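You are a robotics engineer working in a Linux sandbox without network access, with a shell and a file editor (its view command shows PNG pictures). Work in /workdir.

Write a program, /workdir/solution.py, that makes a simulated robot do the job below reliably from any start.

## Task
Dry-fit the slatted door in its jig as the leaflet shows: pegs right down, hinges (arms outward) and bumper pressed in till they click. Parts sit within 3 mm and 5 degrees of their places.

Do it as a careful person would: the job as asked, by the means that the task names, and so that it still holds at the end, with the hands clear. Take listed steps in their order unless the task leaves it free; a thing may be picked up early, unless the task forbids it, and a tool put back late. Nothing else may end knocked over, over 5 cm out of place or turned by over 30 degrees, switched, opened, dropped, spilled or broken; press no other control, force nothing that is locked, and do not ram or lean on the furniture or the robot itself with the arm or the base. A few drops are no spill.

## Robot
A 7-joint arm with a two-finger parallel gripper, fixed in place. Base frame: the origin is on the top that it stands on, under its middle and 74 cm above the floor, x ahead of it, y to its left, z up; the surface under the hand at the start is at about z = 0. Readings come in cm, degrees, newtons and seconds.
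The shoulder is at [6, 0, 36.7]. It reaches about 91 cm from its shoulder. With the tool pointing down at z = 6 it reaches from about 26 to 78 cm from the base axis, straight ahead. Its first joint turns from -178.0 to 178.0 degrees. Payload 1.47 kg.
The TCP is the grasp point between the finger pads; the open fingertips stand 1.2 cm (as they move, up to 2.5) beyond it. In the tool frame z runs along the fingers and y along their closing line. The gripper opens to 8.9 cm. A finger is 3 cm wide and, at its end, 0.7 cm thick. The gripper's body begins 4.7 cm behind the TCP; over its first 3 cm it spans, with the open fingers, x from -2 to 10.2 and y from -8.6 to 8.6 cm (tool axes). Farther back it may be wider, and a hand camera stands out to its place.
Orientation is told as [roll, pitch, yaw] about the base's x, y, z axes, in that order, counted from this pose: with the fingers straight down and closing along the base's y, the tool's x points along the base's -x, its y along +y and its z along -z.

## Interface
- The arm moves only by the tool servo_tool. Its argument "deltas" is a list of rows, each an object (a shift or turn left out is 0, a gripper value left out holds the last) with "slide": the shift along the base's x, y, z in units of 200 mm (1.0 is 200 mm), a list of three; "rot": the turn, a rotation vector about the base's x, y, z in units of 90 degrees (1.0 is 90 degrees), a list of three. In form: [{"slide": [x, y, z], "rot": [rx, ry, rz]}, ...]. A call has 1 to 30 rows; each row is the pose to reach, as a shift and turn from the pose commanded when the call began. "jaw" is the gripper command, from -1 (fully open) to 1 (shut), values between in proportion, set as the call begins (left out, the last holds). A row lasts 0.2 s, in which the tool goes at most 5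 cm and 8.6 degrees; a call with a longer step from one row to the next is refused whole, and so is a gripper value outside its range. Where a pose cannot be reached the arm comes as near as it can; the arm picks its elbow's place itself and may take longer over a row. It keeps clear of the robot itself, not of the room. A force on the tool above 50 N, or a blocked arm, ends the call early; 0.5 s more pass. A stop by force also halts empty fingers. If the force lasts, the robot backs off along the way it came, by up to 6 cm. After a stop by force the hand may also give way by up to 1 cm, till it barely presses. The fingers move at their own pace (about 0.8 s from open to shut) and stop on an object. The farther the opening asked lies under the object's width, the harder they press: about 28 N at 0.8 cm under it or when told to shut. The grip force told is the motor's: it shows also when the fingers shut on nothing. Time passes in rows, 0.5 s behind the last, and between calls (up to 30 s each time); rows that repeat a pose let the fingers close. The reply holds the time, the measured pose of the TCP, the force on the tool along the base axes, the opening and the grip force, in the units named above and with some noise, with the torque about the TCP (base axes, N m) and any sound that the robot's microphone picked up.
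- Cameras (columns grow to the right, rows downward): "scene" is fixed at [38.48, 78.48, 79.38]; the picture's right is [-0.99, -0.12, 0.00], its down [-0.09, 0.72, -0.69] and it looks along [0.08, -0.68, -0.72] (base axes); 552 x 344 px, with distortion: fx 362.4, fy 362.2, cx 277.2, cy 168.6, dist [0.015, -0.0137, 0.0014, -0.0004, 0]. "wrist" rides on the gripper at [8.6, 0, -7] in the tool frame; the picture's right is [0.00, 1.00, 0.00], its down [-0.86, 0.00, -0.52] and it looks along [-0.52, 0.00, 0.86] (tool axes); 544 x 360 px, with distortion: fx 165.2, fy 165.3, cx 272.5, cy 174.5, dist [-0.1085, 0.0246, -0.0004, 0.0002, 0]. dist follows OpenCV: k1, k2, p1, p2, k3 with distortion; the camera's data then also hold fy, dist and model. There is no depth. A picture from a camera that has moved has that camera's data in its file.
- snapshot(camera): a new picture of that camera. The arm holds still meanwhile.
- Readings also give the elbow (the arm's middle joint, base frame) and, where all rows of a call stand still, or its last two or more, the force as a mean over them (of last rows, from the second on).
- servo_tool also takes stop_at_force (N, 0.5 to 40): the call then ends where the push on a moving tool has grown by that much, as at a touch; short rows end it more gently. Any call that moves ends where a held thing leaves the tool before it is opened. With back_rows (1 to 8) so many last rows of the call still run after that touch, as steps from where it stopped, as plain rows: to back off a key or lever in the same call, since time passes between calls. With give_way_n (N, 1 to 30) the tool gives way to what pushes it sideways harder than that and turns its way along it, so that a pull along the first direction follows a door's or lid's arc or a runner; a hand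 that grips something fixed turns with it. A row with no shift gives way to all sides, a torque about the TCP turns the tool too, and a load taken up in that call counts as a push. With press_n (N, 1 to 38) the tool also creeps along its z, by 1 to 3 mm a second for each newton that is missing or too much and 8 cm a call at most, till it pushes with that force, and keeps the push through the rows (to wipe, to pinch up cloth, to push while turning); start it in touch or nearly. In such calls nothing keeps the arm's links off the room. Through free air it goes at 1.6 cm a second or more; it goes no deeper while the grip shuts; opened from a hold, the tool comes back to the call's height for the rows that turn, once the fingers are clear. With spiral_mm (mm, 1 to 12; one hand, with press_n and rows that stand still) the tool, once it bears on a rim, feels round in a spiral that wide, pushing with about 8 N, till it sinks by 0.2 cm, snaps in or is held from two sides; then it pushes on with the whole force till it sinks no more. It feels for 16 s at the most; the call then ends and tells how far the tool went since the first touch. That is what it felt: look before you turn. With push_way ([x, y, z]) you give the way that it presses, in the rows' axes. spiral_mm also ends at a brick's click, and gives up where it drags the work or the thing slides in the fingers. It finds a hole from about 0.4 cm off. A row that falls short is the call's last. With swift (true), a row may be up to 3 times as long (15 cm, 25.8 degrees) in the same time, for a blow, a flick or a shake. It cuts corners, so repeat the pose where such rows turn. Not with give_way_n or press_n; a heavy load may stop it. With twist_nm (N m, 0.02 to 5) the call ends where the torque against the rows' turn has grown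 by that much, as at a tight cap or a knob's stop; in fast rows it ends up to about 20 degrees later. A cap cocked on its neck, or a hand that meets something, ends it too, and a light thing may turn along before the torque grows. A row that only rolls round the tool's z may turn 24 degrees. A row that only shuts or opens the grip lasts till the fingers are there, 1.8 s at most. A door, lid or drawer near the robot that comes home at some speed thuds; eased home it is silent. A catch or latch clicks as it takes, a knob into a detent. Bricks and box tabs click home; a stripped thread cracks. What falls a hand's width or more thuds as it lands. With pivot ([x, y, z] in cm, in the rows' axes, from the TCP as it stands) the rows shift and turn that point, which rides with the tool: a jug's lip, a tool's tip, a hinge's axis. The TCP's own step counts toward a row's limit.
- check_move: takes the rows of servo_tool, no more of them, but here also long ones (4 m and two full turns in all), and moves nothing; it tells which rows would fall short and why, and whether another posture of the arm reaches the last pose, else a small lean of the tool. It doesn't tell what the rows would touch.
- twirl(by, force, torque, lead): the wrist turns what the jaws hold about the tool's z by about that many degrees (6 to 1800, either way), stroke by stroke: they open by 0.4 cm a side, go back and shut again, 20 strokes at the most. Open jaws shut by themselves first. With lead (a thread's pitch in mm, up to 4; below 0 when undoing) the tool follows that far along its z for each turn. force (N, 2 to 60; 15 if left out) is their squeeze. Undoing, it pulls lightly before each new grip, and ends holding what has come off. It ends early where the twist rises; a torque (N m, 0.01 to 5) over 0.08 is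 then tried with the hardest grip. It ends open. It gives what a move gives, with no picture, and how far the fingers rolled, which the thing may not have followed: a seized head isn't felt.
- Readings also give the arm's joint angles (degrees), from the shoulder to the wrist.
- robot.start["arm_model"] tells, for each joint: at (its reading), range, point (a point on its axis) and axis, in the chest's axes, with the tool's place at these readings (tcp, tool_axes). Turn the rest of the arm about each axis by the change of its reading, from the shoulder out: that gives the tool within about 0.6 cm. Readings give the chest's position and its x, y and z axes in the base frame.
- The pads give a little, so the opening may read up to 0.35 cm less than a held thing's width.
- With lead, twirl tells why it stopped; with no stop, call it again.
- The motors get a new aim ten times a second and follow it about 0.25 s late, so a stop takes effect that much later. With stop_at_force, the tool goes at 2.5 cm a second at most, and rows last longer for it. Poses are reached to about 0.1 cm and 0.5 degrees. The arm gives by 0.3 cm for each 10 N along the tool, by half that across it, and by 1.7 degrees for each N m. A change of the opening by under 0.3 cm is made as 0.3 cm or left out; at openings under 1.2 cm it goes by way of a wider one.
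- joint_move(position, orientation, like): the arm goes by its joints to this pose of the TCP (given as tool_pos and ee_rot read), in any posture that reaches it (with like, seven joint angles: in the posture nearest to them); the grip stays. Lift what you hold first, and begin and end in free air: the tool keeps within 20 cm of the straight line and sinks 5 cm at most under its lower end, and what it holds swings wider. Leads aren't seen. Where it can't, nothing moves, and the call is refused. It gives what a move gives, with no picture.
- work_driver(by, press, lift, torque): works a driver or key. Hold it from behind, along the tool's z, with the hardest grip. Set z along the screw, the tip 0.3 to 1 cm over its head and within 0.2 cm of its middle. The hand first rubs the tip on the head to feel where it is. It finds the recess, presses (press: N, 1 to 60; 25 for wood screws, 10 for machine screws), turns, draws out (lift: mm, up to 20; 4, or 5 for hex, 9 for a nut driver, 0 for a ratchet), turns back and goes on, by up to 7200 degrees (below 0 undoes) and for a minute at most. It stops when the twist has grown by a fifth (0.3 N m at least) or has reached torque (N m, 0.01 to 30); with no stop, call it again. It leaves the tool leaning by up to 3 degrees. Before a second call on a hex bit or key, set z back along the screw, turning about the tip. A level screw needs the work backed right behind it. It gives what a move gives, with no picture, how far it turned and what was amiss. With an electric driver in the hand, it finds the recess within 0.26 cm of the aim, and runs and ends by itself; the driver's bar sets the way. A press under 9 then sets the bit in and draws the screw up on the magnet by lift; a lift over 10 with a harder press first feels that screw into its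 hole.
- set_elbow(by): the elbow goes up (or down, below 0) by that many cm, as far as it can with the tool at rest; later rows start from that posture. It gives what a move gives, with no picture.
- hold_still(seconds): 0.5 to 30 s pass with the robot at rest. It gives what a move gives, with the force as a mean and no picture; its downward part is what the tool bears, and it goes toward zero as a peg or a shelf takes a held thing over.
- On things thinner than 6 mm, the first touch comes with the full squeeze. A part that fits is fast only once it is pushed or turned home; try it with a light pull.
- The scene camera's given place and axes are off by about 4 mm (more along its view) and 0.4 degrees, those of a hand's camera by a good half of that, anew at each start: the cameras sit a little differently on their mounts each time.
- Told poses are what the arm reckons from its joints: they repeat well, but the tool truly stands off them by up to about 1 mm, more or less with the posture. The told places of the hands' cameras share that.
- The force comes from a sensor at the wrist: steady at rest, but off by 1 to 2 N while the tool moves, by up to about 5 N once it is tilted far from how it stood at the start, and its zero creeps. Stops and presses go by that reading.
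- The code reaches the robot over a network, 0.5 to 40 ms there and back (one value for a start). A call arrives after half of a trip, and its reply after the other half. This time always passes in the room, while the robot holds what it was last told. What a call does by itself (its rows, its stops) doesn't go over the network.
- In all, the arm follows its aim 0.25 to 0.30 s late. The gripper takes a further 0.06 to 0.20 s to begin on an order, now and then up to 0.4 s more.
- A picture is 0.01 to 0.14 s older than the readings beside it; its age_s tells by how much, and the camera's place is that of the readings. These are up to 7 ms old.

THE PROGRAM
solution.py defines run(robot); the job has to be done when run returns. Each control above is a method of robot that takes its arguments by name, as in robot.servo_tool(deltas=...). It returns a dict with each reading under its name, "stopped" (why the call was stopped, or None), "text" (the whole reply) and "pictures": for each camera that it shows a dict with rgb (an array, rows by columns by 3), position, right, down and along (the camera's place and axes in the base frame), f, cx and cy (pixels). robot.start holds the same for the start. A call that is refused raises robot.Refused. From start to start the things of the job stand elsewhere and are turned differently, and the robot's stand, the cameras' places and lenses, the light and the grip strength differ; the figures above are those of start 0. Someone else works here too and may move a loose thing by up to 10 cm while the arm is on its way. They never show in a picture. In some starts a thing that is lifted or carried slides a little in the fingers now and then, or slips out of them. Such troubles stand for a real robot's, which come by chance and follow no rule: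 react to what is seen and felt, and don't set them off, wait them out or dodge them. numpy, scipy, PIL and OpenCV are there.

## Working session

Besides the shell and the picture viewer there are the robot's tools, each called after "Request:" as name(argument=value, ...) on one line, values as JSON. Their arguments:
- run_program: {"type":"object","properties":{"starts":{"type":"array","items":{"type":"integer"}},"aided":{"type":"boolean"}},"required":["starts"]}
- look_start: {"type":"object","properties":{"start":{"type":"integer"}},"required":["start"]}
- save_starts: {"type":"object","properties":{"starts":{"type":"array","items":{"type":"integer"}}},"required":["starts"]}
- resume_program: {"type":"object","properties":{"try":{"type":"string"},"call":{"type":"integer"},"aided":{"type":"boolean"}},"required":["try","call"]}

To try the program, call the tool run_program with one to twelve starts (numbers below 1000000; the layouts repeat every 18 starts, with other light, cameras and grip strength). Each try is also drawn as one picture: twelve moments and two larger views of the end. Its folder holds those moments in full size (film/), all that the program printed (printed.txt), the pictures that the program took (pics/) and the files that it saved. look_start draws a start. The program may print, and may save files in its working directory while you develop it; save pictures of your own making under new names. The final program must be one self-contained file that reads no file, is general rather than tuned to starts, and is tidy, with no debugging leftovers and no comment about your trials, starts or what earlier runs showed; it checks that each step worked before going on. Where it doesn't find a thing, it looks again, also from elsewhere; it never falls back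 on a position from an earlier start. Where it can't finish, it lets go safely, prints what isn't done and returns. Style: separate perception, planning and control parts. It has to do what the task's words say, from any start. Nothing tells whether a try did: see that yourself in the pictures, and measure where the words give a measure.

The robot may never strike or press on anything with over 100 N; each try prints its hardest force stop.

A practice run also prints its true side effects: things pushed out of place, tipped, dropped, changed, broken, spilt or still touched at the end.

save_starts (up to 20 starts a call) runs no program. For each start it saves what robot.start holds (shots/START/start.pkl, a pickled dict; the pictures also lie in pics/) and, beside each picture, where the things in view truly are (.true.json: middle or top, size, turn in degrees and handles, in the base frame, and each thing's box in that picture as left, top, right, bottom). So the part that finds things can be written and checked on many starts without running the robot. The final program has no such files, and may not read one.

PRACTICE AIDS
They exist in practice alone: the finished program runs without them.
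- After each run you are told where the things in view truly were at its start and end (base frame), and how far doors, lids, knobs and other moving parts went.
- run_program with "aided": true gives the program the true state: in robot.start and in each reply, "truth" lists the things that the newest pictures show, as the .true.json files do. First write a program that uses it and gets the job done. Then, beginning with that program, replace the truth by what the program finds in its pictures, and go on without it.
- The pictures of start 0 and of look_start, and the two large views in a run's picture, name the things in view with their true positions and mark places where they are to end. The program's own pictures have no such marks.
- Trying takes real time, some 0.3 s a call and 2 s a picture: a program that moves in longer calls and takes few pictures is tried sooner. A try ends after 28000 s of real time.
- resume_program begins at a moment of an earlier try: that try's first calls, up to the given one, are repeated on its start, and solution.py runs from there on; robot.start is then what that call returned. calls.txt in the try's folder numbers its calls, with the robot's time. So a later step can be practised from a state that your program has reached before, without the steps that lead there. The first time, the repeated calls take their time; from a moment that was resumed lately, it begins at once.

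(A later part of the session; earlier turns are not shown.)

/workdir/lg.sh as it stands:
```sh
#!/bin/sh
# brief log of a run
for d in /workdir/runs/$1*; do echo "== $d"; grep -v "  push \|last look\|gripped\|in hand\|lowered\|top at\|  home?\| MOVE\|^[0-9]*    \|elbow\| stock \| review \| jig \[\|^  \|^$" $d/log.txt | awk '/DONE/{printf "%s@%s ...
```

Request:
run_program(starts=[129,135,136,138,141,143])

```text
start 129: the program ran to its end; ended at 1778 s after 979 calls; force stops 2, the hardest at 50 N; side effects: none; picture: runs/036_start129/film.png
truly, at the start (base frame, cm): door jig middle [48.8, 14.8, 1.4], turned 135.0 degrees; hinge stile middle [68.5, -6.2, 2.1], turned 134.0 degrees; bumper stile middle [62.9, -0.4, 2.1], turned 134.0 degrees; half-lap rail middle [72.4, -13.2, 2.1], turned -136.0 degrees; half-lap rail middle [79.8, -22.2, 1.8], turned -123.0 degrees; walnut slat middle [29.6, 23.9, 1.8], turned -135.0 degrees; walnut slat middle [26.0, 27.4, 1.8], turned -135.0 degrees; walnut slat middle [22.5, 31.0, 1.8], turned -135.0 degrees; walnut slat middle [19.0, 34.5, 1.8], turned -135.0 degrees; walnut slat middle [15.4, 38.0, 1.8], turned -135.0 degrees; corner peg middle [37.8, 32.2, 3.0], turned 135.0 degrees; corner peg middle [35.0, 35.0, 3.0], turned 135.0 degrees; corner peg middle [32.2, 37.8, 3.0], turned 135.0 degrees; corner peg middle [29.4, 40.7, 3.0], turned 135.0 degrees; press-in hinge middle [48.2, 41.7, 2.1], turned 47.0 degrees; press-in hinge middle [34.5, 45.4, 4.5], turned 135.0 degrees
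truly, at the end (base frame, cm): door jig middle [48.8, 14.8, 1.4], turned 135.0 degrees; hinge stile middle [55.5, 8.1, 3.0], turned 135.0 degrees; bumper stile middle [42.1, 21.6, 3.0], turned 135.0 degrees; half-lap rail middle [39.1, 5.1, 3.0], turned 135.0 degrees; half-lap rail middle [81.6, -17.7, 0.9], turned -138.0 degrees; walnut slat middle [54.6, 20.8, 3.3], turned -45.0 degrees; walnut slat middle [51.7, 17.8, 3.3], turned -45.0 degrees; walnut slat middle [48.8, 14.8, 3.3], turned -45.0 degrees; walnut slat middle [45.9, 11.9, 3.3], turned 135.0 degrees; walnut slat middle [42.8, 9.0, 3.3], turned -45.0 degrees; corner peg middle [45.8, -1.6, 3.9], turned 135.0 degrees; corner peg middle [32.4, 11.9, 3.9], turned 145.0 degrees; corner peg middle [65.2, 17.8, 3.9], turned 135.0 degrees; corner peg middle [51.8, 31.3, 3.9], turned 135.0 degrees; press-in hinge middle [61.4, 13.2, 5.9], turned 135.0 degrees; press-in hinge middle [50.3, 2.2, 5.9], turned 135.0 degrees
Done: the door is dry-fitted.
calls 979 real 2862 cpu 154 setbacks 1

start 135: the program ran to its end; ended at 1117 s after 652 calls; force stops 0; side effects: none; picture: runs/036_start135/film.png
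truly, at the start (base frame, cm): door jig middle [55.9, 7.8, 1.4], turned 135.0 degrees; hinge stile middle [75.9, -11.6, 2.1], turned 135.0 degrees; bumper stile middle [70.3, -6.0, 2.1], turned 135.0 degrees; half-lap rail middle [80.0, -18.5, 2.1], turned -135.0 degrees; half-lap rail middle [85.3, -23.8, 2.1], turned -135.0 degrees; walnut slat middle [36.6, 16.8, 1.8], turned -135.0 degrees; walnut slat middle [33.1, 20.4, 1.8], turned -135.0 degrees; walnut slat middle [29.6, 23.9, 1.8], turned -135.0 degrees; walnut slat middle [26.0, 27.4, 1.8], turned -135.0 degrees; walnut slat middle [22.5, 31.0, 1.8], turned -135.0 degrees; corner peg middle [44.9, 25.1, 3.0], turned 135.0 degrees; corner peg middle [42.1, 27.9, 3.0], turned 135.0 degrees; corner peg middle [39.3, 30.8, 3.0], turned 135.0 degrees; corner peg middle [36.4, 33.6, 3.0], turned 135.0 degrees; press-in hinge middle [54.0, 34.7, 2.0], turned 57.0 degrees; press-in hinge middle [44.8, 44.0, 1.6], turned -52.0 degrees
truly, at the end (base frame, cm): door jig middle [55.9, 7.8, 1.4], turned 135.0 degrees; hinge stile middle [62.6, 1.0, 3.0], turned 135.0 degrees; bumper stile middle [49.1, 14.5, 3.0], turned 135.0 degrees; half-lap rail middle [46.2, -2.0, 3.0], turned 135.0 degrees; half-lap rail middle [65.5, 17.5, 3.0], turned 135.0 degrees; walnut slat middle [61.8, 13.6, 3.3], turned 135.0 degrees; walnut slat middle [58.8, 10.7, 3.3], turned -45.0 degrees; walnut slat middle [55.9, 7.7, 3.3], turned -45.0 degrees; walnut slat middle [52.9, 4.8, 3.3], turned -45.0 degrees; walnut slat middle [49.9, 1.9, 3.3], turned -45.0 degrees; corner peg middle [52.9, -8.7, 3.9], turned 135.0 degrees; corner peg middle [39.4, 4.8, 3.9], turned 137.0 degrees; corner peg middle [72.3, 10.8, 3.9], turned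 148.0 degrees; corner peg middle [58.8, 24.2, 3.9], turned 135.0 degrees; press-in hinge middle [68.5, 6.2, 5.9], turned 135.0 degrees; press-in hinge middle [57.4, -4.8, 5.9], turned 135.0 degrees
Done: the door is dry-fitted.
calls 652 real 2261 cpu 80 setbacks 1

start 136: the program ran to its end; ended at 1112 s after 618 calls; force stops 0; side effects: none; picture: runs/036_start136/film.png
truly, at the start (base frame, cm): door jig middle [48.8, 7.8, 1.4], turned 135.0 degrees; hinge stile middle [68.9, -11.6, 2.1], turned 135.0 degrees; bumper stile middle [63.2, -6.0, 2.1], turned 135.0 degrees; half-lap rail middle [73.0, -18.5, 2.1], turned -135.0 degrees; half-lap rail middle [82.1, -22.4, 2.1], turned -143.0 degrees; walnut slat middle [29.6, 16.8, 1.8], turned -135.0 degrees; walnut slat middle [26.0, 20.4, 1.8], turned -135.0 degrees; walnut slat middle [22.5, 23.9, 1.8], turned -135.0 degrees; walnut slat middle [19.0, 27.4, 1.8], turned -135.0 degrees; walnut slat middle [15.4, 31.0, 1.8], turned -135.0 degrees; corner peg middle [37.8, 25.1, 3.0], turned 135.0 degrees; corner peg middle [35.0, 27.9, 3.0], turned 135.0 degrees; corner peg middle [32.2, 30.8, 3.0], turned 135.0 degrees; corner peg middle [29.4, 33.6, 3.0], turned 135.0 degrees; press-in hinge middle [46.5, 34.9, 2.0], turned 68.0 degrees; press-in hinge middle [34.5, 38.3, 4.5], turned 135.0 degrees
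truly, at the end (base frame, cm): door jig middle [48.6, 7.8, 1.4], turned 134.0 degrees; hinge stile middle [55.3, 1.0, 3.0], turned 134.0 degrees; bumper stile middle [41.9, 14.6, 3.0], turned 134.0 degrees; half-lap rail middle [38.8, -1.9, 3.0], turned -45.0 degrees; half-lap rail middle [58.4, 17.5, 3.0], turned 134.0 degrees; walnut slat middle [54.5, 13.7, 3.3], turned -46.0 degrees; walnut slat middle [51.5, 10.8, 3.3], turned -46.0 degrees; walnut slat middle [48.6, 7.7, 3.3], turned -46.0 degrees; walnut slat middle [45.6, 4.9, 3.3], turned -45.0 degrees; walnut slat middle [42.7, 1.9, 3.3], turned -46.0 degrees; corner peg middle [45.5, -8.6, 3.9], turned 132.0 degrees; corner peg middle [32.1, 4.9, 3.9], turned 150.0 degrees; corner peg middle [65.1, 10.7, 3.9], turned 149.0 degrees; corner peg middle [51.7, 24.3, 3.9], turned 135.0 degrees; press-in hinge middle [61.2, 6.1, 5.9], turned 134.0 degrees; press-in hinge middle [50.0, -4.8, 5.9], turned 135.0 degrees
Done: the door is dry-fitted.
calls 618 real 2272 cpu 67 setbacks 1

start 138: the program ran to its end; ended at 1325 s after 691 calls; force stops 0; side effects: none; picture: runs/036_start138/film.png
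truly, at the start (base frame, cm): door jig middle [35.0, -29.0, 1.4], turned 90.0 degrees; hinge stile middle [34.2, -57.8, 2.1], turned 92.0 degrees; bumper stile middle [33.9, -49.8, 2.1], turned 92.0 degrees; half-lap rail middle [32.4, -65.6, 2.1], turned -178.0 degrees; half-lap rail middle [32.6, -73.1, 2.1], turned -178.0 degrees; walnut slat middle [27.8, -9.0, 1.8], turned 180.0 degrees; walnut slat middle [27.8, -4.0, 1.8], turned 180.0 degrees; walnut slat middle [27.8, 1.0, 1.8], turned 180.0 degrees; walnut slat middle [27.8, 6.0, 1.8], turned 180.0 degrees; walnut slat middle [27.8, 11.0, 1.8], turned 180.0 degrees; corner peg middle [39.5, -9.0, 3.0], turned 90.0 degrees; corner peg middle [39.5, -5.0, 3.0], turned 90.0 degrees; corner peg middle [39.5, -1.0, 3.0], turned 90.0 degrees; corner peg middle [39.5, 3.0, 3.0], turned 90.0 degrees; press-in hinge middle [52.5, -8.7, 2.0], turned 15.0 degrees; press-in hinge middle [46.5, 2.7, 4.5], turned 90.0 degrees
truly, at the end (base frame, cm): door jig middle [35.0, -28.9, 1.4], turned 90.0 degrees; hinge stile middle [35.0, -38.4, 3.0], turned 90.0 degrees; bumper stile middle [35.1, -19.4, 3.0], turned 90.0 degrees; half-lap rail middle [21.2, -28.9, 3.0], turned 90.0 degrees; half-lap rail middle [48.7, -29.0, 3.0], turned 90.0 degrees; walnut slat middle [43.4, -29.0, 3.3], turned -90.0 degrees; walnut slat middle [39.2, -29.0, 3.3], turned -90.0 degrees; walnut slat middle [35.0, -28.8, 3.3], turned -90.0 degrees; walnut slat middle [30.9, -28.8, 3.3], turned -90.0 degrees; walnut slat middle [26.7, -28.9, 3.3], turned -90.0 degrees; corner peg middle [21.2, -38.3, 3.9], turned 90.0 degrees; corner peg middle [21.3, -19.3, 3.9], turned 90.0 degrees; corner peg middle [48.7, -38.5, 3.9], turned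 90.0 degrees; corner peg middle [48.8, -19.4, 3.9], turned 90.0 degrees; press-in hinge middle [42.8, -39.0, 5.9], turned 89.0 degrees; press-in hinge middle [27.2, -38.9, 5.9], turned 90.0 degrees
Done: the door is dry-fitted.
calls 691 real 2456 cpu 77 setbacks 3

start 141: the program ran to its end; ended at 1209 s after 671 calls; force stops 0; side effects: none; picture: runs/036_start141/film.png
truly, at the start (base frame, cm): door jig middle [48.8, 7.8, 1.4], turned 135.0 degrees; hinge stile middle [69.2, -12.9, 2.1], turned 137.0 degrees; bumper stile middle [63.4, -7.5, 2.1], turned 137.0 degrees; half-lap rail middle [73.6, -19.7, 2.1], turned -133.0 degrees; half-lap rail middle [79.1, -24.8, 2.1], turned -133.0 degrees; walnut slat middle [29.6, 16.8, 1.8], turned -135.0 degrees; walnut slat middle [26.0, 20.4, 1.8], turned -135.0 degrees; walnut slat middle [22.5, 23.9, 1.8], turned -135.0 degrees; walnut slat middle [19.0, 27.4, 1.8], turned -135.0 degrees; walnut slat middle [15.4, 31.0, 1.8], turned -135.0 degrees; corner peg middle [37.8, 25.1, 3.0], turned 135.0 degrees; corner peg middle [35.0, 27.9, 3.0], turned 135.0 degrees; corner peg middle [32.2, 30.8, 3.0], turned 135.0 degrees; corner peg middle [29.3, 33.6, 3.0], turned 135.0 degrees; press-in hinge middle [46.5, 35.3, 1.6], turned 132.0 degrees; press-in hinge middle [38.7, 42.9, 2.0], turned 67.0 degrees
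truly, at the end (base frame, cm): door jig middle [48.8, 7.8, 1.4], turned 135.0 degrees; hinge stile middle [55.5, 1.0, 3.0], turned 135.0 degrees; bumper stile middle [42.0, 14.5, 3.0], turned 135.0 degrees; half-lap rail middle [39.0, -1.9, 3.0], turned -45.0 degrees; half-lap rail middle [58.5, 17.5, 3.0], turned 135.0 degrees; walnut slat middle [54.8, 13.6, 3.3], turned -45.0 degrees; walnut slat middle [51.8, 10.7, 3.3], turned -45.0 degrees; walnut slat middle [48.8, 7.7, 3.3], turned -45.0 degrees; walnut slat middle [45.9, 4.8, 3.3], turned -45.0 degrees; walnut slat middle [42.9, 1.9, 3.3], turned -45.0 degrees; corner peg middle [32.3, 4.8, 3.9], turned 120.0 degrees; corner peg middle [65.2, 10.8, 3.9], turned 135.0 degrees; corner peg middle [51.8, 24.2, 3.9], turned 135.0 degrees; press-in hinge middle [50.4, -4.8, 5.9], turned 135.0 degrees; press-in hinge middle [61.4, 6.2, 5.9], turned 135.0 degrees; push-in bumper middle [41.6, 14.9, 4.0], turned 135.0 degrees
Done: the door is dry-fitted.
calls 671 real 2363 cpu 78 setbacks 4

start 143: the program ran to its end; ended at 912 s after 522 calls; force stops 0; side effects: none; picture: runs/036_start143/film.png
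truly, at the start (base frame, cm): door jig middle [52.3, 11.3, 1.4], turned 135.0 degrees; hinge stile middle [72.4, -8.1, 2.1], turned 135.0 degrees; bumper stile middle [66.8, -2.4, 2.1], turned 135.0 degrees; half-lap rail middle [76.5, -15.0, 2.1], turned -135.0 degrees; half-lap rail middle [81.8, -20.3, 2.1], turned -135.0 degrees; walnut slat middle [33.4, 20.7, 1.8], turned -135.0 degrees; walnut slat middle [29.8, 24.2, 1.8], turned -135.0 degrees; walnut slat middle [26.3, 27.7, 1.8], turned -135.0 degrees; walnut slat middle [22.7, 31.3, 1.8], turned -135.0 degrees; walnut slat middle [19.2, 34.8, 1.8], turned -135.0 degrees; corner peg middle [41.6, 29.0, 3.0], turned 135.0 degrees; corner peg middle [38.8, 31.8, 3.0], turned 135.0 degrees; corner peg middle [36.0, 34.6, 3.0], turned 135.0 degrees; corner peg middle [33.1, 37.4, 3.0], turned 135.0 degrees; press-in hinge middle [44.7, 35.8, 4.5], turned 135.0 degrees; press-in hinge middle [40.3, 48.9, 2.0], turned 75.0 degrees
truly, at the end (base frame, cm): door jig middle [52.3, 11.3, 1.4], turned 135.0 degrees; hinge stile middle [59.1, 4.6, 3.0], turned 135.0 degrees; bumper stile middle [45.6, 18.1, 3.0], turned 135.0 degrees; half-lap rail middle [42.6, 1.6, 3.0], turned 135.0 degrees; half-lap rail middle [62.0, 21.1, 3.0], turned 135.0 degrees; walnut slat middle [58.2, 17.3, 3.3], turned 135.0 degrees; walnut slat middle [55.3, 14.3, 3.3], turned -45.0 degrees; walnut slat middle [52.4, 11.3, 3.3], turned -45.0 degrees; walnut slat middle [49.4, 8.4, 3.3], turned -45.0 degrees; walnut slat middle [46.4, 5.5, 3.3], turned -45.0 degrees; corner peg middle [49.3, -5.1, 3.9], turned 154.0 degrees; corner peg middle [35.9, 8.4, 3.9], turned 135.0 degrees; corner peg middle [68.8, 14.3, 3.9], turned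 140.0 degrees; corner peg middle [55.3, 27.8, 3.9], turned 135.0 degrees; press-in hinge middle [53.9, -1.3, 5.9], turned 135.0 degrees; press-in hinge middle [64.9, 9.8, 5.9], turned 135.0 degrees
Done: the door is dry-fitted.
calls 522 real 1834 cpu 50 setbacks 1
```

```bash
cd /workdir; ./lg.sh 036_start129 80 | sed 's/insp //g' | cut -c1-300; grep -n "" runs/036_start129/log.txt | sed -n 1,110p | cut -c1-220
```

```text
== /workdir/runs/036_start129
3 jig in scene [48.65 15.81 -0.00 | -0.0 -0.0 134.3] 0.69 0.90
13 jig seen [49.02 15.40 -0.06 | -0.6 -0.0 134.7] 0.67 0.86
13 jig seen [49.32 14.52 -0.18 | -0.4 -0.0 135.0] 0.66 0.87
13 jig seen [48.82 14.13 -0.08 | 0.3 -0.1 135.0] 0.71 0.81
0@62 1@80 2@97 [109 rail 0.88(-52.0,-4.9,0.9 T1)] 
116 dragged [71.82 -16.46 4.06 | -179.9 -41.1 -14.0] [87.02 -20.25 4.70 | -179.9 -40.1 -14.0] [ 4.4 -2.6  6.2]
[126 rail 0.88(-49.2,-3.0,0.8 T0)] 
131 dragged [70.69 -16.17 4.09 | -179.8 -25.7 -13.8] [84.30 -19.57 4.71 | -179.8 -24.9 -13.9] [ 3.8 -2.7  5.8]
[139 rail 0.88(-49.2,-3.0,0.8 T0)] 
144 dragged [70.66 -16.15 4.09 | 179.8 -25.5 -14.3] [84.33 -19.58 4.71 | 179.8 -24.8 -14.3] [ 3.2 -1.9  4.9] N
[152 rail 0.85(-49.1,-2.9,0.8 T0)] 
157 dragged [70.78 -16.28 4.10 | -179.9 -26.1 -13.9] [84.10 -19.65 4.73 | -179.9 -25.2 -14.0] [ 4.5 -2.   6.6]
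[165 rail 0.77(-48.9,-2.7,0.8 T0)] 
170 dragged [70.76 -16.22 4.10 | 180.0 -25.7 -14.1] [83.86 -19.59 4.71 | 179.9 -24.8 -14.2] [ 4.7 -2.2  6.5] N
[178 rail 0.80(-48.7,-2.5,0.8 T0)] 
183 dragged [70.72 -16.28 4.08 | 179.9 -25.9 -13.9] [83.57 -19.57 4.72 | 179.8 -24.9 -13.9] [ 4.  -2.   6.8] N
[191 rail 0.81(-48.5,-2.4,0.9 T0)] 
196 dragged [70.68 -16.36 4.10 | 180.0 -25.9 -14.4] [83.27 -19.61 4.71 | 179.9 -25.0 -14.4] [ 3.7 -2.1  7. ] N
[204 rail 0.85(-48.3,-2.1,0.9 T0)] 
209 dragged [70.68 -16.48 4.11 | -179.6 -26.1 -14.3] [82.98 -19.60 4.74 | -179.6 -25.1 -14.4] [ 4.2 -1.7  6.6]
[217 rail 0.89(-48.2,-2.0,0.9 T0)] 
222 dragged [70.99 -14.72 4.11 | 180.0 -25.5 -12.8] [84.66 -17.84 4.73 | 180.0 -24.8 -12.8] [ 3.7 -2.2  5.2] N
[230 rail 0.89(-48.0,-1.8,0.9 T1)] 
235 dragged [70.95 -14.81 4.08 | -179.8 -25.7 -12.9] [84.27 -17.85 4.72 | -179.8 -24.9 -13.0] [ 3.9 -2.1  5.7]
[243 rail 0.88(-47.8,-1.6,0.9 T1)] 
248 dragged [71.02 -14.83 4.12 | 180.0 -25.9 -12.8] [84.07 -17.86 4.73 | 179.9 -25.2 -12.9] [ 3.  -1.5  5. ] N
[256 rail 0.34(-47.7,-4.4,0.9 T1)] [274 rail 0.34(-47.7,-4.4,0.9 T2)] [280 rail 0.40(-47.6,-0.3,0.8 T1)] 
285 dragged [70.11 -19.37 4.01 | 180.0 -15.4 -16.9] [79.76 -22.27 4.61 | 179.9 -14.9 -16.9] [ 2.8 -2.4  5.1] N
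[293 rail 0.86(-47.4,-1.2,0.9 T0)] 
298 dragged [76.42 -20.27 4.34 | 179.9 -15.2 -16.0] [80.37 -21.52 4.63 | 179.9 -15.0 -16.0] [ 0.3 -1.3 -1.4] s
[306 rail 0.27(-47.6,-7.4,0.9 T1)] [324 rail 0.35(-47.5,-4.1,0.9 T1)] [330 rail 0.21(-9.8,-5.1,4.6 T0)] [337 rail 0.20(-13.1,-5.3,4.1 T12)] [343 rail 0.83(-47.3,-1.2,0.8 T2)] 
348 dragged [70.54 -18.70 4.02 | -179.9 -16.1 -16.1] [80.17 -21.46 4.62 | -179.9 -15.3 -16.1] [ 3.6 -2.7  6.5]
[356 rail 0.28(-50.2,-0.3,0.9 T2)] [374 rail 0.22(-11.8,6.1,3.3 T9)] [380 rail 0.22(-12.9,6.0,3.2 T9)] [386 rail 0.23(-47.3,-6.1,1.2 T3)] [401 rail 0.22(-10.1,-0.9,4.9 T15)] [407 rail 0.21(-12.2,7.7,2.9 T3)] [414 rail 0.13(7.9,-13.9,2.5 T7)] [421 rail 0.21(9.4,2.5,4.4 T7)] [446 rail 0.16(9.9,-5.6,4.
446 SETBACK no rail is to be seen
463 dragged [70.40 -18.68 4.01 | 179.9 -15.4 -16.1] [79.84 -21.40 4.62 | 179.9 -14.7 -16.1] [ 3.3 -2.7  5.9] N
[471 rail 0.81(-46.8,-0.8,0.9 T1)] 
476 dragged [75.35 -20.06 4.26 | 179.8 -15.2 -16.3] [79.60 -21.32 4.61 | 179.9 -15.0 -16.3] [-0.4 -1.  -0.7] s
[484 rail 0.28(-47.0,-6.6,0.9 T1)] [502 rail 0.45(-46.8,-0.9,1.3 T7)] 
507 dragged [70.59 -18.60 4.03 | -179.9 -15.9 -15.8] [79.62 -21.13 4.61 | -179.7 -15.1 -15.9] [ 3.6 -2.   7.6]
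[515 rail 0.73(-46.3,-0.4,1.0 T2)] 
520 dragged [70.92 -16.92 4.02 | -179.7 -15.6 -14.6] [80.87 -19.53 4.63 | -179.7 -15.0 -14.6] [ 3.7 -2.6  6.3]
[528 rail  ] [546 rail 0.32(-46.4,-3.2,0.9 T1)] [552 rail 0.18(-10.7,-3.5,4.8 T15)] [558 rail 0.20(-46.7,-5.7,1.4 T5)] [573 rail 0.40(-0.0,-13.8,2.9 T0)] 3@575 4@598 5@621 6@649 7@674 8@691 9@709 10@728 11@746 12@764 13@794 [823 hinge 0.22(57.4,14.4,2.6 T132)] [832 hinge 0.26(59.5,5.2,1.3 T104)] 
842 TURN hinge 4.04 [19.41 -19.85 3.84 | -179.1 -1.7 -87.6] [36.14 6.09 4.95 | -147.3 -24.9 -162.2]
851 no swing [  78.64246255  -14.29749307    0.          158.51771848  -77.89917647   29.88450663 -193.1224282
851 no swing None None
873 TURN hinge 2.17 [33.56 3.15 4.33 | 179.7 -42.6 24.0] [37.38 6.82 7.78 | 180.0 45.1 75.0]
14@941 15@968 
978 door 1.94 1.97 1.96 0.75 2.23 1.88 1.14 2.45 1.24 1.09 1.50 1.59 1.07 1.50 1.56 3.14

1:3 jig in scene [48.65 15.81 -0.00 | -0.0 -0.0 134.3] 0.69 0.90
2:13 jig seen [49.02 15.40 -0.06 | -0.6 -0.0 134.7] 0.67 0.86
3:13 jig seen [49.32 14.52 -0.18 | -0.4 -0.0 135.0] 0.66 0.87
4:13 jig seen [48.82 14.13 -0.08 | 0.3 -0.1 135.0] 0.71 0.81
5:44 stock hinge stile 0.84(-28.8,1.0,2.1 T0) 0.00(-20.8,0.8,2.1 T0) 0.00(-28.7,5.1,2.1 T0) 0.00(-28.9,-3.2,2.1 T0) 0.00(-20.9,-3.4,2.1 T1) 0.00(-20.7,4.9,2.1 T0)
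6:44 stock bumper stile 0.74(-20.8,0.8,2.1 T0) 0.36(-20.9,-3.4,2.1 T1) 0.34(-20.7,4.9,2.1 T0) 0.21(-48.2,3.7,1.9 T12) 0.20(-36.3,2.6,2.1 T1) 0.00(-36.6,6.4,2.1 T3)
7:44 stock rail 0.85(-36.5,3.1,2.0 T0) 0.78(-48.1,4.2,1.7 T15) 0.35(-36.4,6.1,2.0 T0) 0.32(-36.6,0.2,2.0 T0) 0.21(-36.8,-6.6,2.1 T1) 0.17(-36.7,-3.0,2.0 T0)
8:44 stock slat 0.71(30.0,7.2,1.8 T1) 0.69(25.0,7.2,1.7 T2) 0.65(20.0,7.1,1.8 T1) 0.65(35.0,7.2,1.7 T1) 0.60(39.9,7.0,1.9 T4) 0.35(25.0,1.9,1.7 T3) 0.29(30.0,1.7,1.7 T2) 0.14(34.9,1.8,1.7 T1)
9:44 stock hinge 0.38(48.6,-21.4,2.0 T103) 0.26(56.4,7.5,1.8 T80) 0.22(19.9,-18.4,1.8 T102) 0.20(23.1,-20.6,2.0 T101) 0.15(18.2,-15.4,3.2 T83) 0.14(16.4,-13.0,2.2 T108)
10:44 jig [48.76 14.83 0.03 | 0.1 0.0 135.0] mount [0.36 0.34 0.07 | -0.1 0.2 0.1] ['[30.00 -0.01 -0.06 | -0.1 0.1 -0.0]', '[-32.37 1.04 -0.03 | -0.0 -0.0 -1.5]']
11:44    hinge stile 0.84(-28.8,1.0,2.1 T0)
12:44    bumper stile 0.74(-20.8,0.8,2.1 T0)
13:44    rail 0.85(-36.5,3.1,2.1 T0) 0.78(-48.1,4.2,1.7 T15)
14:44    slat 0.71(30.0,7.2,1.8 T0) 0.69(25.0,7.2,1.8 T0) 0.65(20.0,7.1,1.8 T0) 0.65(35.0,7.2,1.8 T0) 0.60(39.9,7.2,1.8 T0)
15:44    peg 0.59(20.0,-4.5,3.0 T0) 0.56(24.0,-4.5,3.0 T0) 0.65(28.0,-4.5,2.9 T0) 0.53(31.9,-4.6,2.9 T0)
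16:44    hinge 0.54(31.7,-11.5,4.5 T0)
17:44    bumper 1.14(39.0,-11.5,2.5 T0)
18:44 MOVE hinge stile 0.64 [-28.78 0.95 4.33 | -180.0 -0.0 88.7]
19:49 last look hinge stile 0.86 moved 0.07 0.1
20:51 gripped 4.99 of 5.00 [-0.44 -0.04  0.04] off 0.08 0.19
21:55 in hand 0.87 [-0.06 0.02 -0.01 | 0.0 -0.1 -0.1] drift 0.04 0.04 jig 0.51
22:57   lowered True [0.02 0.02 0.02 | -0.0 0.4 -0.0] [-0.4  0.1  0.4] [0.1, -0.19, 0.05]
23:62   home? hinge stile 0.84 True [-0.02 -0.01 0.00 | -0.0 -0.0 -0.0] 0.03
24:62 DONE 0 hinge stile 120.2
25:62 MOVE bumper stile 0.64 [-20.81 0.78 4.35 | 180.0 -0.0 -91.3]
26:67 last look bumper stile 0.83 moved 0.05 0.1
27:69 gripped 4.99 of 5.00 [-0.69 -0.22  0.28] off 0.04 0.33
28:73 in hand 0.81 [0.00 0.02 0.03 | 0.1 -0.0 -0.1] drift 0.05 0.03 jig 0.56
29:75   lowered True [-0.05 0.00 -0.02 | 0.1 0.1 0.1] [-1.   0.4  0. ] [0.19, -0.26, 0.03]
30:80   home? bumper stile 0.84 True [-0.03 0.04 -0.01 | 0.0 0.0 0.1] 0.06
31:80 DONE 1 bumper stile 153.3
32:80 MOVE rail 0.76 [-36.51 3.14 4.38 | 180.0 -0.0 -91.4]
33:84 last look rail 0.88 moved 0.05 0.1
34:86 gripped 4.47 of 4.50 [-0.27 -0.03  0.3 ] off 0.06 0.31
35:90 in hand 0.88 [0.08 0.02 0.07 | -0.0 0.1 0.2] drift 0.01 0.02 jig 0.69
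36:92   lowered True [-0.01 0.05 -0.03 | 0.0 -0.0 -0.1] [-0.8  0.   0.4] [0.01, -0.14, 0.01]
37:97   home? rail 0.88 True [-0.05 -0.03 -0.01 | -0.0 0.0 0.0] 0.06
38:97 DONE 2 rail 182.9
39:109 inspect rail 0.88(-52.0,-4.9,0.9 T1) 0.30(-51.7,-7.8,0.9 T1) 0.19(-52.5,0.9,0.9 T1)
40:116 dragged [71.82 -16.46 4.06 | -179.9 -41.1 -14.0] [87.02 -20.25 4.70 | -179.9 -40.1 -14.0] [ 4.4 -2.6  6.2] None
41:126 inspect rail 0.88(-49.2,-3.0,0.8 T0) 0.27(-52.6,-2.4,0.8 T1) 0.26(-49.0,-6.1,1.1 T1)
42:131 dragged [70.69 -16.17 4.09 | -179.8 -25.7 -13.8] [84.30 -19.57 4.71 | -179.8 -24.9 -13.9] [ 3.8 -2.7  5.8] None
43:139 inspect rail 0.88(-49.2,-3.0,0.8 T0) 0.33(-49.2,-0.0,0.7 T0) 0.25(-49.1,-6.1,1.0 T2)
44:144 dragged [70.66 -16.15 4.09 | 179.8 -25.5 -14.3] [84.33 -19.58 4.71 | 179.8 -24.8 -14.3] [ 3.2 -1.9  4.9] None
45:152 inspect rail 0.85(-49.1,-2.9,0.8 T0) 0.29(-49.1,-5.9,0.8 T0) 0.28(-47.8,-0.3,1.9 T3)
46:157 dragged [70.78 -16.28 4.10 | -179.9 -26.1 -13.9] [84.10 -19.65 4.73 | -179.9 -25.2 -14.0] [ 4.5 -2.   6.6] None
47:165 inspect rail 0.77(-48.9,-2.7,0.8 T0) 0.28(-48.2,0.1,1.4 T2) 0.25(-49.0,-5.8,0.8 T0)
48:170 dragged [70.76 -16.22 4.10 | 180.0 -25.7 -14.1] [83.86 -19.59 4.71 | 179.9 -24.8 -14.2] [ 4.7 -2.2  6.5] None
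49:178 inspect rail 0.80(-48.7,-2.5,0.8 T0) 0.29(-48.8,-5.5,0.8 T0) 0.26(-46.1,-2.5,2.1 T2)
50:183 dragged [70.72 -16.28 4.08 | 179.9 -25.9 -13.9] [83.57 -19.57 4.72 | 179.8 -24.9 -13.9] [ 4.  -2.   6.8] None
51:191 inspect rail 0.81(-48.5,-2.4,0.9 T0) 0.39(-51.0,-1.9,0.8 T2) 0.29(-48.4,0.6,0.9 T0)
52:196 dragged [70.68 -16.36 4.10 | 180.0 -25.9 -14.4] [83.27 -19.61 4.71 | 179.9 -25.0 -14.4] [ 3.7 -2.1  7. ] None
53:204 inspect rail 0.85(-48.3,-2.1,0.9 T0) 0.31(-48.2,0.8,0.8 T0) 0.27(-45.9,-2.2,2.2 T2)
54:209 dragged [70.68 -16.48 4.11 | -179.6 -26.1 -14.3] [82.98 -19.60 4.74 | -179.6 -25.1 -14.4] [ 4.2 -1.7  6.6] None
55:217 inspect rail 0.89(-48.2,-2.0,0.9 T0) 0.33(-48.1,1.0,0.9 T0) 0.29(-46.0,-2.1,2.0 T1)
56:222 dragged [70.99 -14.72 4.11 | 180.0 -25.5 -12.8] [84.66 -17.84 4.73 | 180.0 -24.8 -12.8] [ 3.7 -2.2  5.2] None
57:230 inspect rail 0.89(-48.0,-1.8,0.9 T1) 0.11(-46.8,3.9,1.8 T3) 0.06(-44.5,6.0,2.0 T2)
58:235 dragged [70.95 -14.81 4.08 | -179.8 -25.7 -12.9] [84.27 -17.85 4.72 | -179.8 -24.9 -13.0] [ 3.9 -2.1  5.7] None
59:243 inspect rail 0.88(-47.8,-1.6,0.9 T1) 0.22(-47.3,1.4,1.0 T2) 0.08(-47.3,11.1,0.9 T1)
60:248 dragged [71.02 -14.83 4.12 | 180.0 -25.9 -12.8] [84.07 -17.86 4.73 | 179.9 -25.2 -12.9] [ 3.  -1.5  5. ] None
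61:256 inspect rail 0.34(-47.7,-4.4,0.9 T1) 0.31(-50.3,-0.9,1.0 T2) 0.08(-44.6,6.0,1.9 T13)
62:268 stock rail 0.25(-47.9,-12.0,0.9 T0) 0.22(-50.8,-0.8,0.9 T1) 0.19(-14.5,-7.7,2.0 T4) 0.13(-14.8,-11.7,1.9 T1) 0.12(-47.4,4.1,1.5 T2) 0.11(-45.1,-0.5,2.3 T3) 0.11(-47.1,8.8,1.9 T7) 0.11(-15.0,-4.3,2.2 T1)
63:274 inspect rail 0.34(-47.7,-4.4,0.9 T2) 0.25(-47.9,-10.3,0.9 T2) 0.24(-47.8,-8.2,0.9 T2)
64:280 inspect rail 0.40(-47.6,-0.3,0.8 T1) 0.40(-47.7,-4.4,0.9 T1) 0.21(-50.7,-0.8,0.9 T5)
65:285 dragged [70.11 -19.37 4.01 | 180.0 -15.4 -16.9] [79.76 -22.27 4.61 | 179.9 -14.9 -16.9] [ 2.8 -2.4  5.1] None
66:293 inspect rail 0.86(-47.4,-1.2,0.9 T0) 0.33(-47.5,-4.2,0.9 T0) 0.26(-50.2,-0.7,0.9 T2)
67:298 dragged [76.42 -20.27 4.34 | 179.9 -15.2 -16.0] [80.37 -21.52 4.63 | 179.9 -15.0 -16.0] [ 0.3 -1.3 -1.4] stopped in row 7: the force on the tool passed its limit at 50 N (the readings are from after the stop); the
68:306 inspect rail 0.27(-47.6,-7.4,0.9 T1) 0.19(-44.8,-1.0,1.4 T19) 0.14(-47.0,6.9,0.9 T1)
69:318 stock rail 0.20(-50.4,-0.5,0.9 T1) 0.15(-14.6,-11.7,1.9 T1) 0.14(-14.3,-7.7,2.0 T2) 0.12(-14.7,-4.5,2.2 T2) 0.12(-47.3,4.7,1.5 T15) 0.08(-45.0,-0.2,2.1 T1)
70:324 inspect rail 0.35(-47.5,-4.1,0.9 T1) 0.32(-47.2,1.7,0.9 T1) 0.20(-50.2,-0.6,1.0 T3)
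71:330 inspect rail 0.21(-9.8,-5.1,4.6 T0) 0.18(-9.8,-9.1,4.7 T12) 0.15(-10.3,-12.2,4.6 T1)
72:337 inspect rail 0.20(-13.1,-5.3,4.1 T12) 0.17(-10.1,-7.0,2.7 T1) 0.16(-12.8,-2.7,4.5 T6)
73:343 inspect rail 0.83(-47.3,-1.2,0.8 T2) 0.16(-47.1,4.9,0.9 T2) 0.14(-46.7,1.5,2.1 T4)
74:348 dragged [70.54 -18.70 4.02 | -179.9 -16.1 -16.1] [80.17 -21.46 4.62 | -179.9 -15.3 -16.1] [ 3.6 -2.7  6.5] None
75:356 inspect rail 0.28(-50.2,-0.3,0.9 T2) 0.12(-46.7,6.5,0.9 T1)
76:368 stock rail 0.19(-13.6,3.1,2.1 T20) 0.17(-50.2,-0.3,0.8 T3) 0.10(-14.3,10.6,1.8 T1) 0.08(-44.2,-1.5,2.0 T2)
77:374 inspect rail 0.22(-11.8,6.1,3.3 T9) 0.21(-10.7,-1.2,5.0 T12) 0.19(-10.7,2.5,5.0 T5)
78:380 inspect rail 0.22(-12.9,6.0,3.2 T9) 0.21(-9.8,8.4,4.0 T9) 0.18(-9.8,12.7,4.4 T7)
79:386 inspect rail 0.23(-47.3,-6.1,1.2 T3) 0.13(-50.2,-0.3,0.8 T1) 0.09(-44.4,-0.2,2.2 T4)
80:395 stock rail 0.17(-8.6,-0.7,4.9 T10) 0.16(-8.6,5.4,5.0 T10) 0.15(5.9,-18.6,3.3 T3) 0.14(7.4,-3.5,4.7 T7) 0.14(7.3,-0.1,4.7 T8) 0.14(5.0,-14.6,2.8 T3) 0.12(7.8,-8.1,4.5 T1) 0.11(-0.8,-13.4,3.3 T4)
81:401 inspect rail 0.22(-10.1,-0.9,4.9 T15) 0.18(-9.6,-5.3,4.4 T2) 0.15(-12.9,5.0,2.9 T4)
82:407 inspect rail 0.21(-12.2,7.7,2.9 T3) 0.15(-11.9,10.4,4.3 T17)
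83:414 inspect rail 0.13(7.9,-13.9,2.5 T7)
84:416 elbow [ 64.  21. -31. 121.  16.  42. 128.] [ 34.  18.   0. 121.   0.  41. 139.] 62.6 62.989710573777295
85:421 inspect rail 0.21(9.4,2.5,4.4 T7) 0.18(9.3,-5.0,4.6 T2) 0.13(12.5,-5.0,4.2 T4)
86:439 stock rail 0.14(14.2,-5.9,2.9 T2) 0.09(13.8,5.8,2.7 T2) 0.09(23.7,-4.7,2.0 T3) 0.09(17.2,-5.5,3.5 T2) 0.09(30.0,-7.8,3.4 T1) 0.08(24.0,-11.8,3.3 T6) 0.08(16.4,3.3,3.0 T1) 0.07(16.8,-2.5,2.9 T1)
87:446 inspect rail 0.16(9.9,-5.6,4.2 T9) 0.13(9.9,-7.9,3.7 T4)
88:446 SETBACK no rail is to be seen
89:458 stock rail 0.83(-47.1,-1.0,0.9 T1) 0.32(-47.0,2.0,0.9 T1) 0.23(-47.4,-11.0,0.9 T2) 0.23(-47.2,-7.4,1.2 T3) 0.18(-47.6,-14.6,1.0 T2) 0.15(-50.1,-1.3,1.0 T3) 0.07(-49.1,-8.5,0.9 T11) 0.06(-45.7,-3.3,2.1 T2) 0.05(-44
90:463 dragged [70.40 -18.68 4.01 | 179.9 -15.4 -16.1] [79.84 -21.40 4.62 | 179.9 -14.7 -16.1] [ 3.3 -2.7  5.9] None
91:471 inspect rail 0.81(-46.8,-0.8,0.9 T1) 0.27(-47.0,-3.8,0.9 T1) 0.22(-49.9,-0.1,0.9 T2)
92:476 dragged [75.35 -20.06 4.26 | 179.8 -15.2 -16.3] [79.60 -21.32 4.61 | 179.9 -15.0 -16.3] [-0.4 -1.  -0.7] stopped in row 8: the force on the tool passed its limit at 50 N (the readings are from after the stop); the
93:484 inspect rail 0.28(-47.0,-6.6,0.9 T1) 0.27(-46.9,-3.6,0.9 T1) 0.16(-46.4,6.3,0.9 T1)
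94:496 stock rail 0.23(-47.0,-7.8,0.9 T1) 0.22(-47.2,-10.9,0.9 T1) 0.10(-49.9,-1.0,0.9 T3) 0.08(-44.1,-1.2,2.0 T1) 0.08(-44.2,4.8,1.9 T3) 0.05(-44.2,-9.1,2.2 T1)
95:502 inspect rail 0.45(-46.8,-0.9,1.3 T7) 0.25(-47.2,-12.0,0.9 T1) 0.14(-43.7,-1.3,0.9 T1)
96:507 dragged [70.59 -18.60 4.03 | -179.9 -15.9 -15.8] [79.62 -21.13 4.61 | -179.7 -15.1 -15.9] [ 3.6 -2.   7.6] None
97:515 inspect rail 0.73(-46.3,-0.4,1.0 T2) 0.24(-46.4,2.3,1.4 T13)
98:520 dragged [70.92 -16.92 4.02 | -179.7 -15.6 -14.6] [80.87 -19.53 4.63 | -179.7 -15.0 -14.6] [ 3.7 -2.6  6.3] None
99:528 inspect rail 
100:540 stock rail 0.23(-46.8,-10.8,0.9 T1) 0.19(-49.3,0.4,1.0 T1) 0.17(-14.4,-6.0,2.2 T4) 0.09(-43.6,-0.8,2.0 T2) 0.07(-43.8,-3.6,2.2 T0) 0.05(-43.7,-9.1,2.2 T1)
101:546 inspect rail 0.32(-46.4,-3.2,0.9 T1) 0.23(-46.8,-10.9,1.0 T2) 0.21(-46.6,-7.9,1.0 T1)
102:552 inspect rail 0.18(-10.7,-3.5,4.8 T15) 0.15(-9.1,-5.0,2.7 T3)
103:558 inspect rail 0.20(-46.7,-5.7,1.4 T5) 0.16(-49.7,0.6,1.0 T12)
104:567 stock rail 0.19(-8.6,-1.9,5.0 T10) 0.17(-8.6,5.4,5.0 T10) 0.16(6.0,-18.6,3.3 T5) 0.14(2.2,-13.6,3.3 T5) 0.14(7.4,-3.5,4.6 T8) 0.13(7.8,-8.2,4.5 T2) 0.13(5.1,-14.7,2.9 T2) 0.10(-1.8,-13.9,2.9 T2)
105:573 inspect rail 0.40(-0.0,-13.8,2.9 T0) 0.29(-0.0,-13.9,2.7 T5) 0.15(5.0,-14.0,2.8 T4)
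106:575   home? rail 0.52 True [-0.05 -0.01 0.00 | 0.0 0.0 0.0] 0.06
107:575 DONE 3 rail 1064.2
108:575 MOVE peg 1.19 [20.03 -4.48 5.85 | -180.0 -0.0 180.0]
109:579 last look peg 0.51 moved 0.05 0.0
110:582 gripped 0.96 of 0.94 [-0.38 -0.8   0.38] off 0.03 0.39
```

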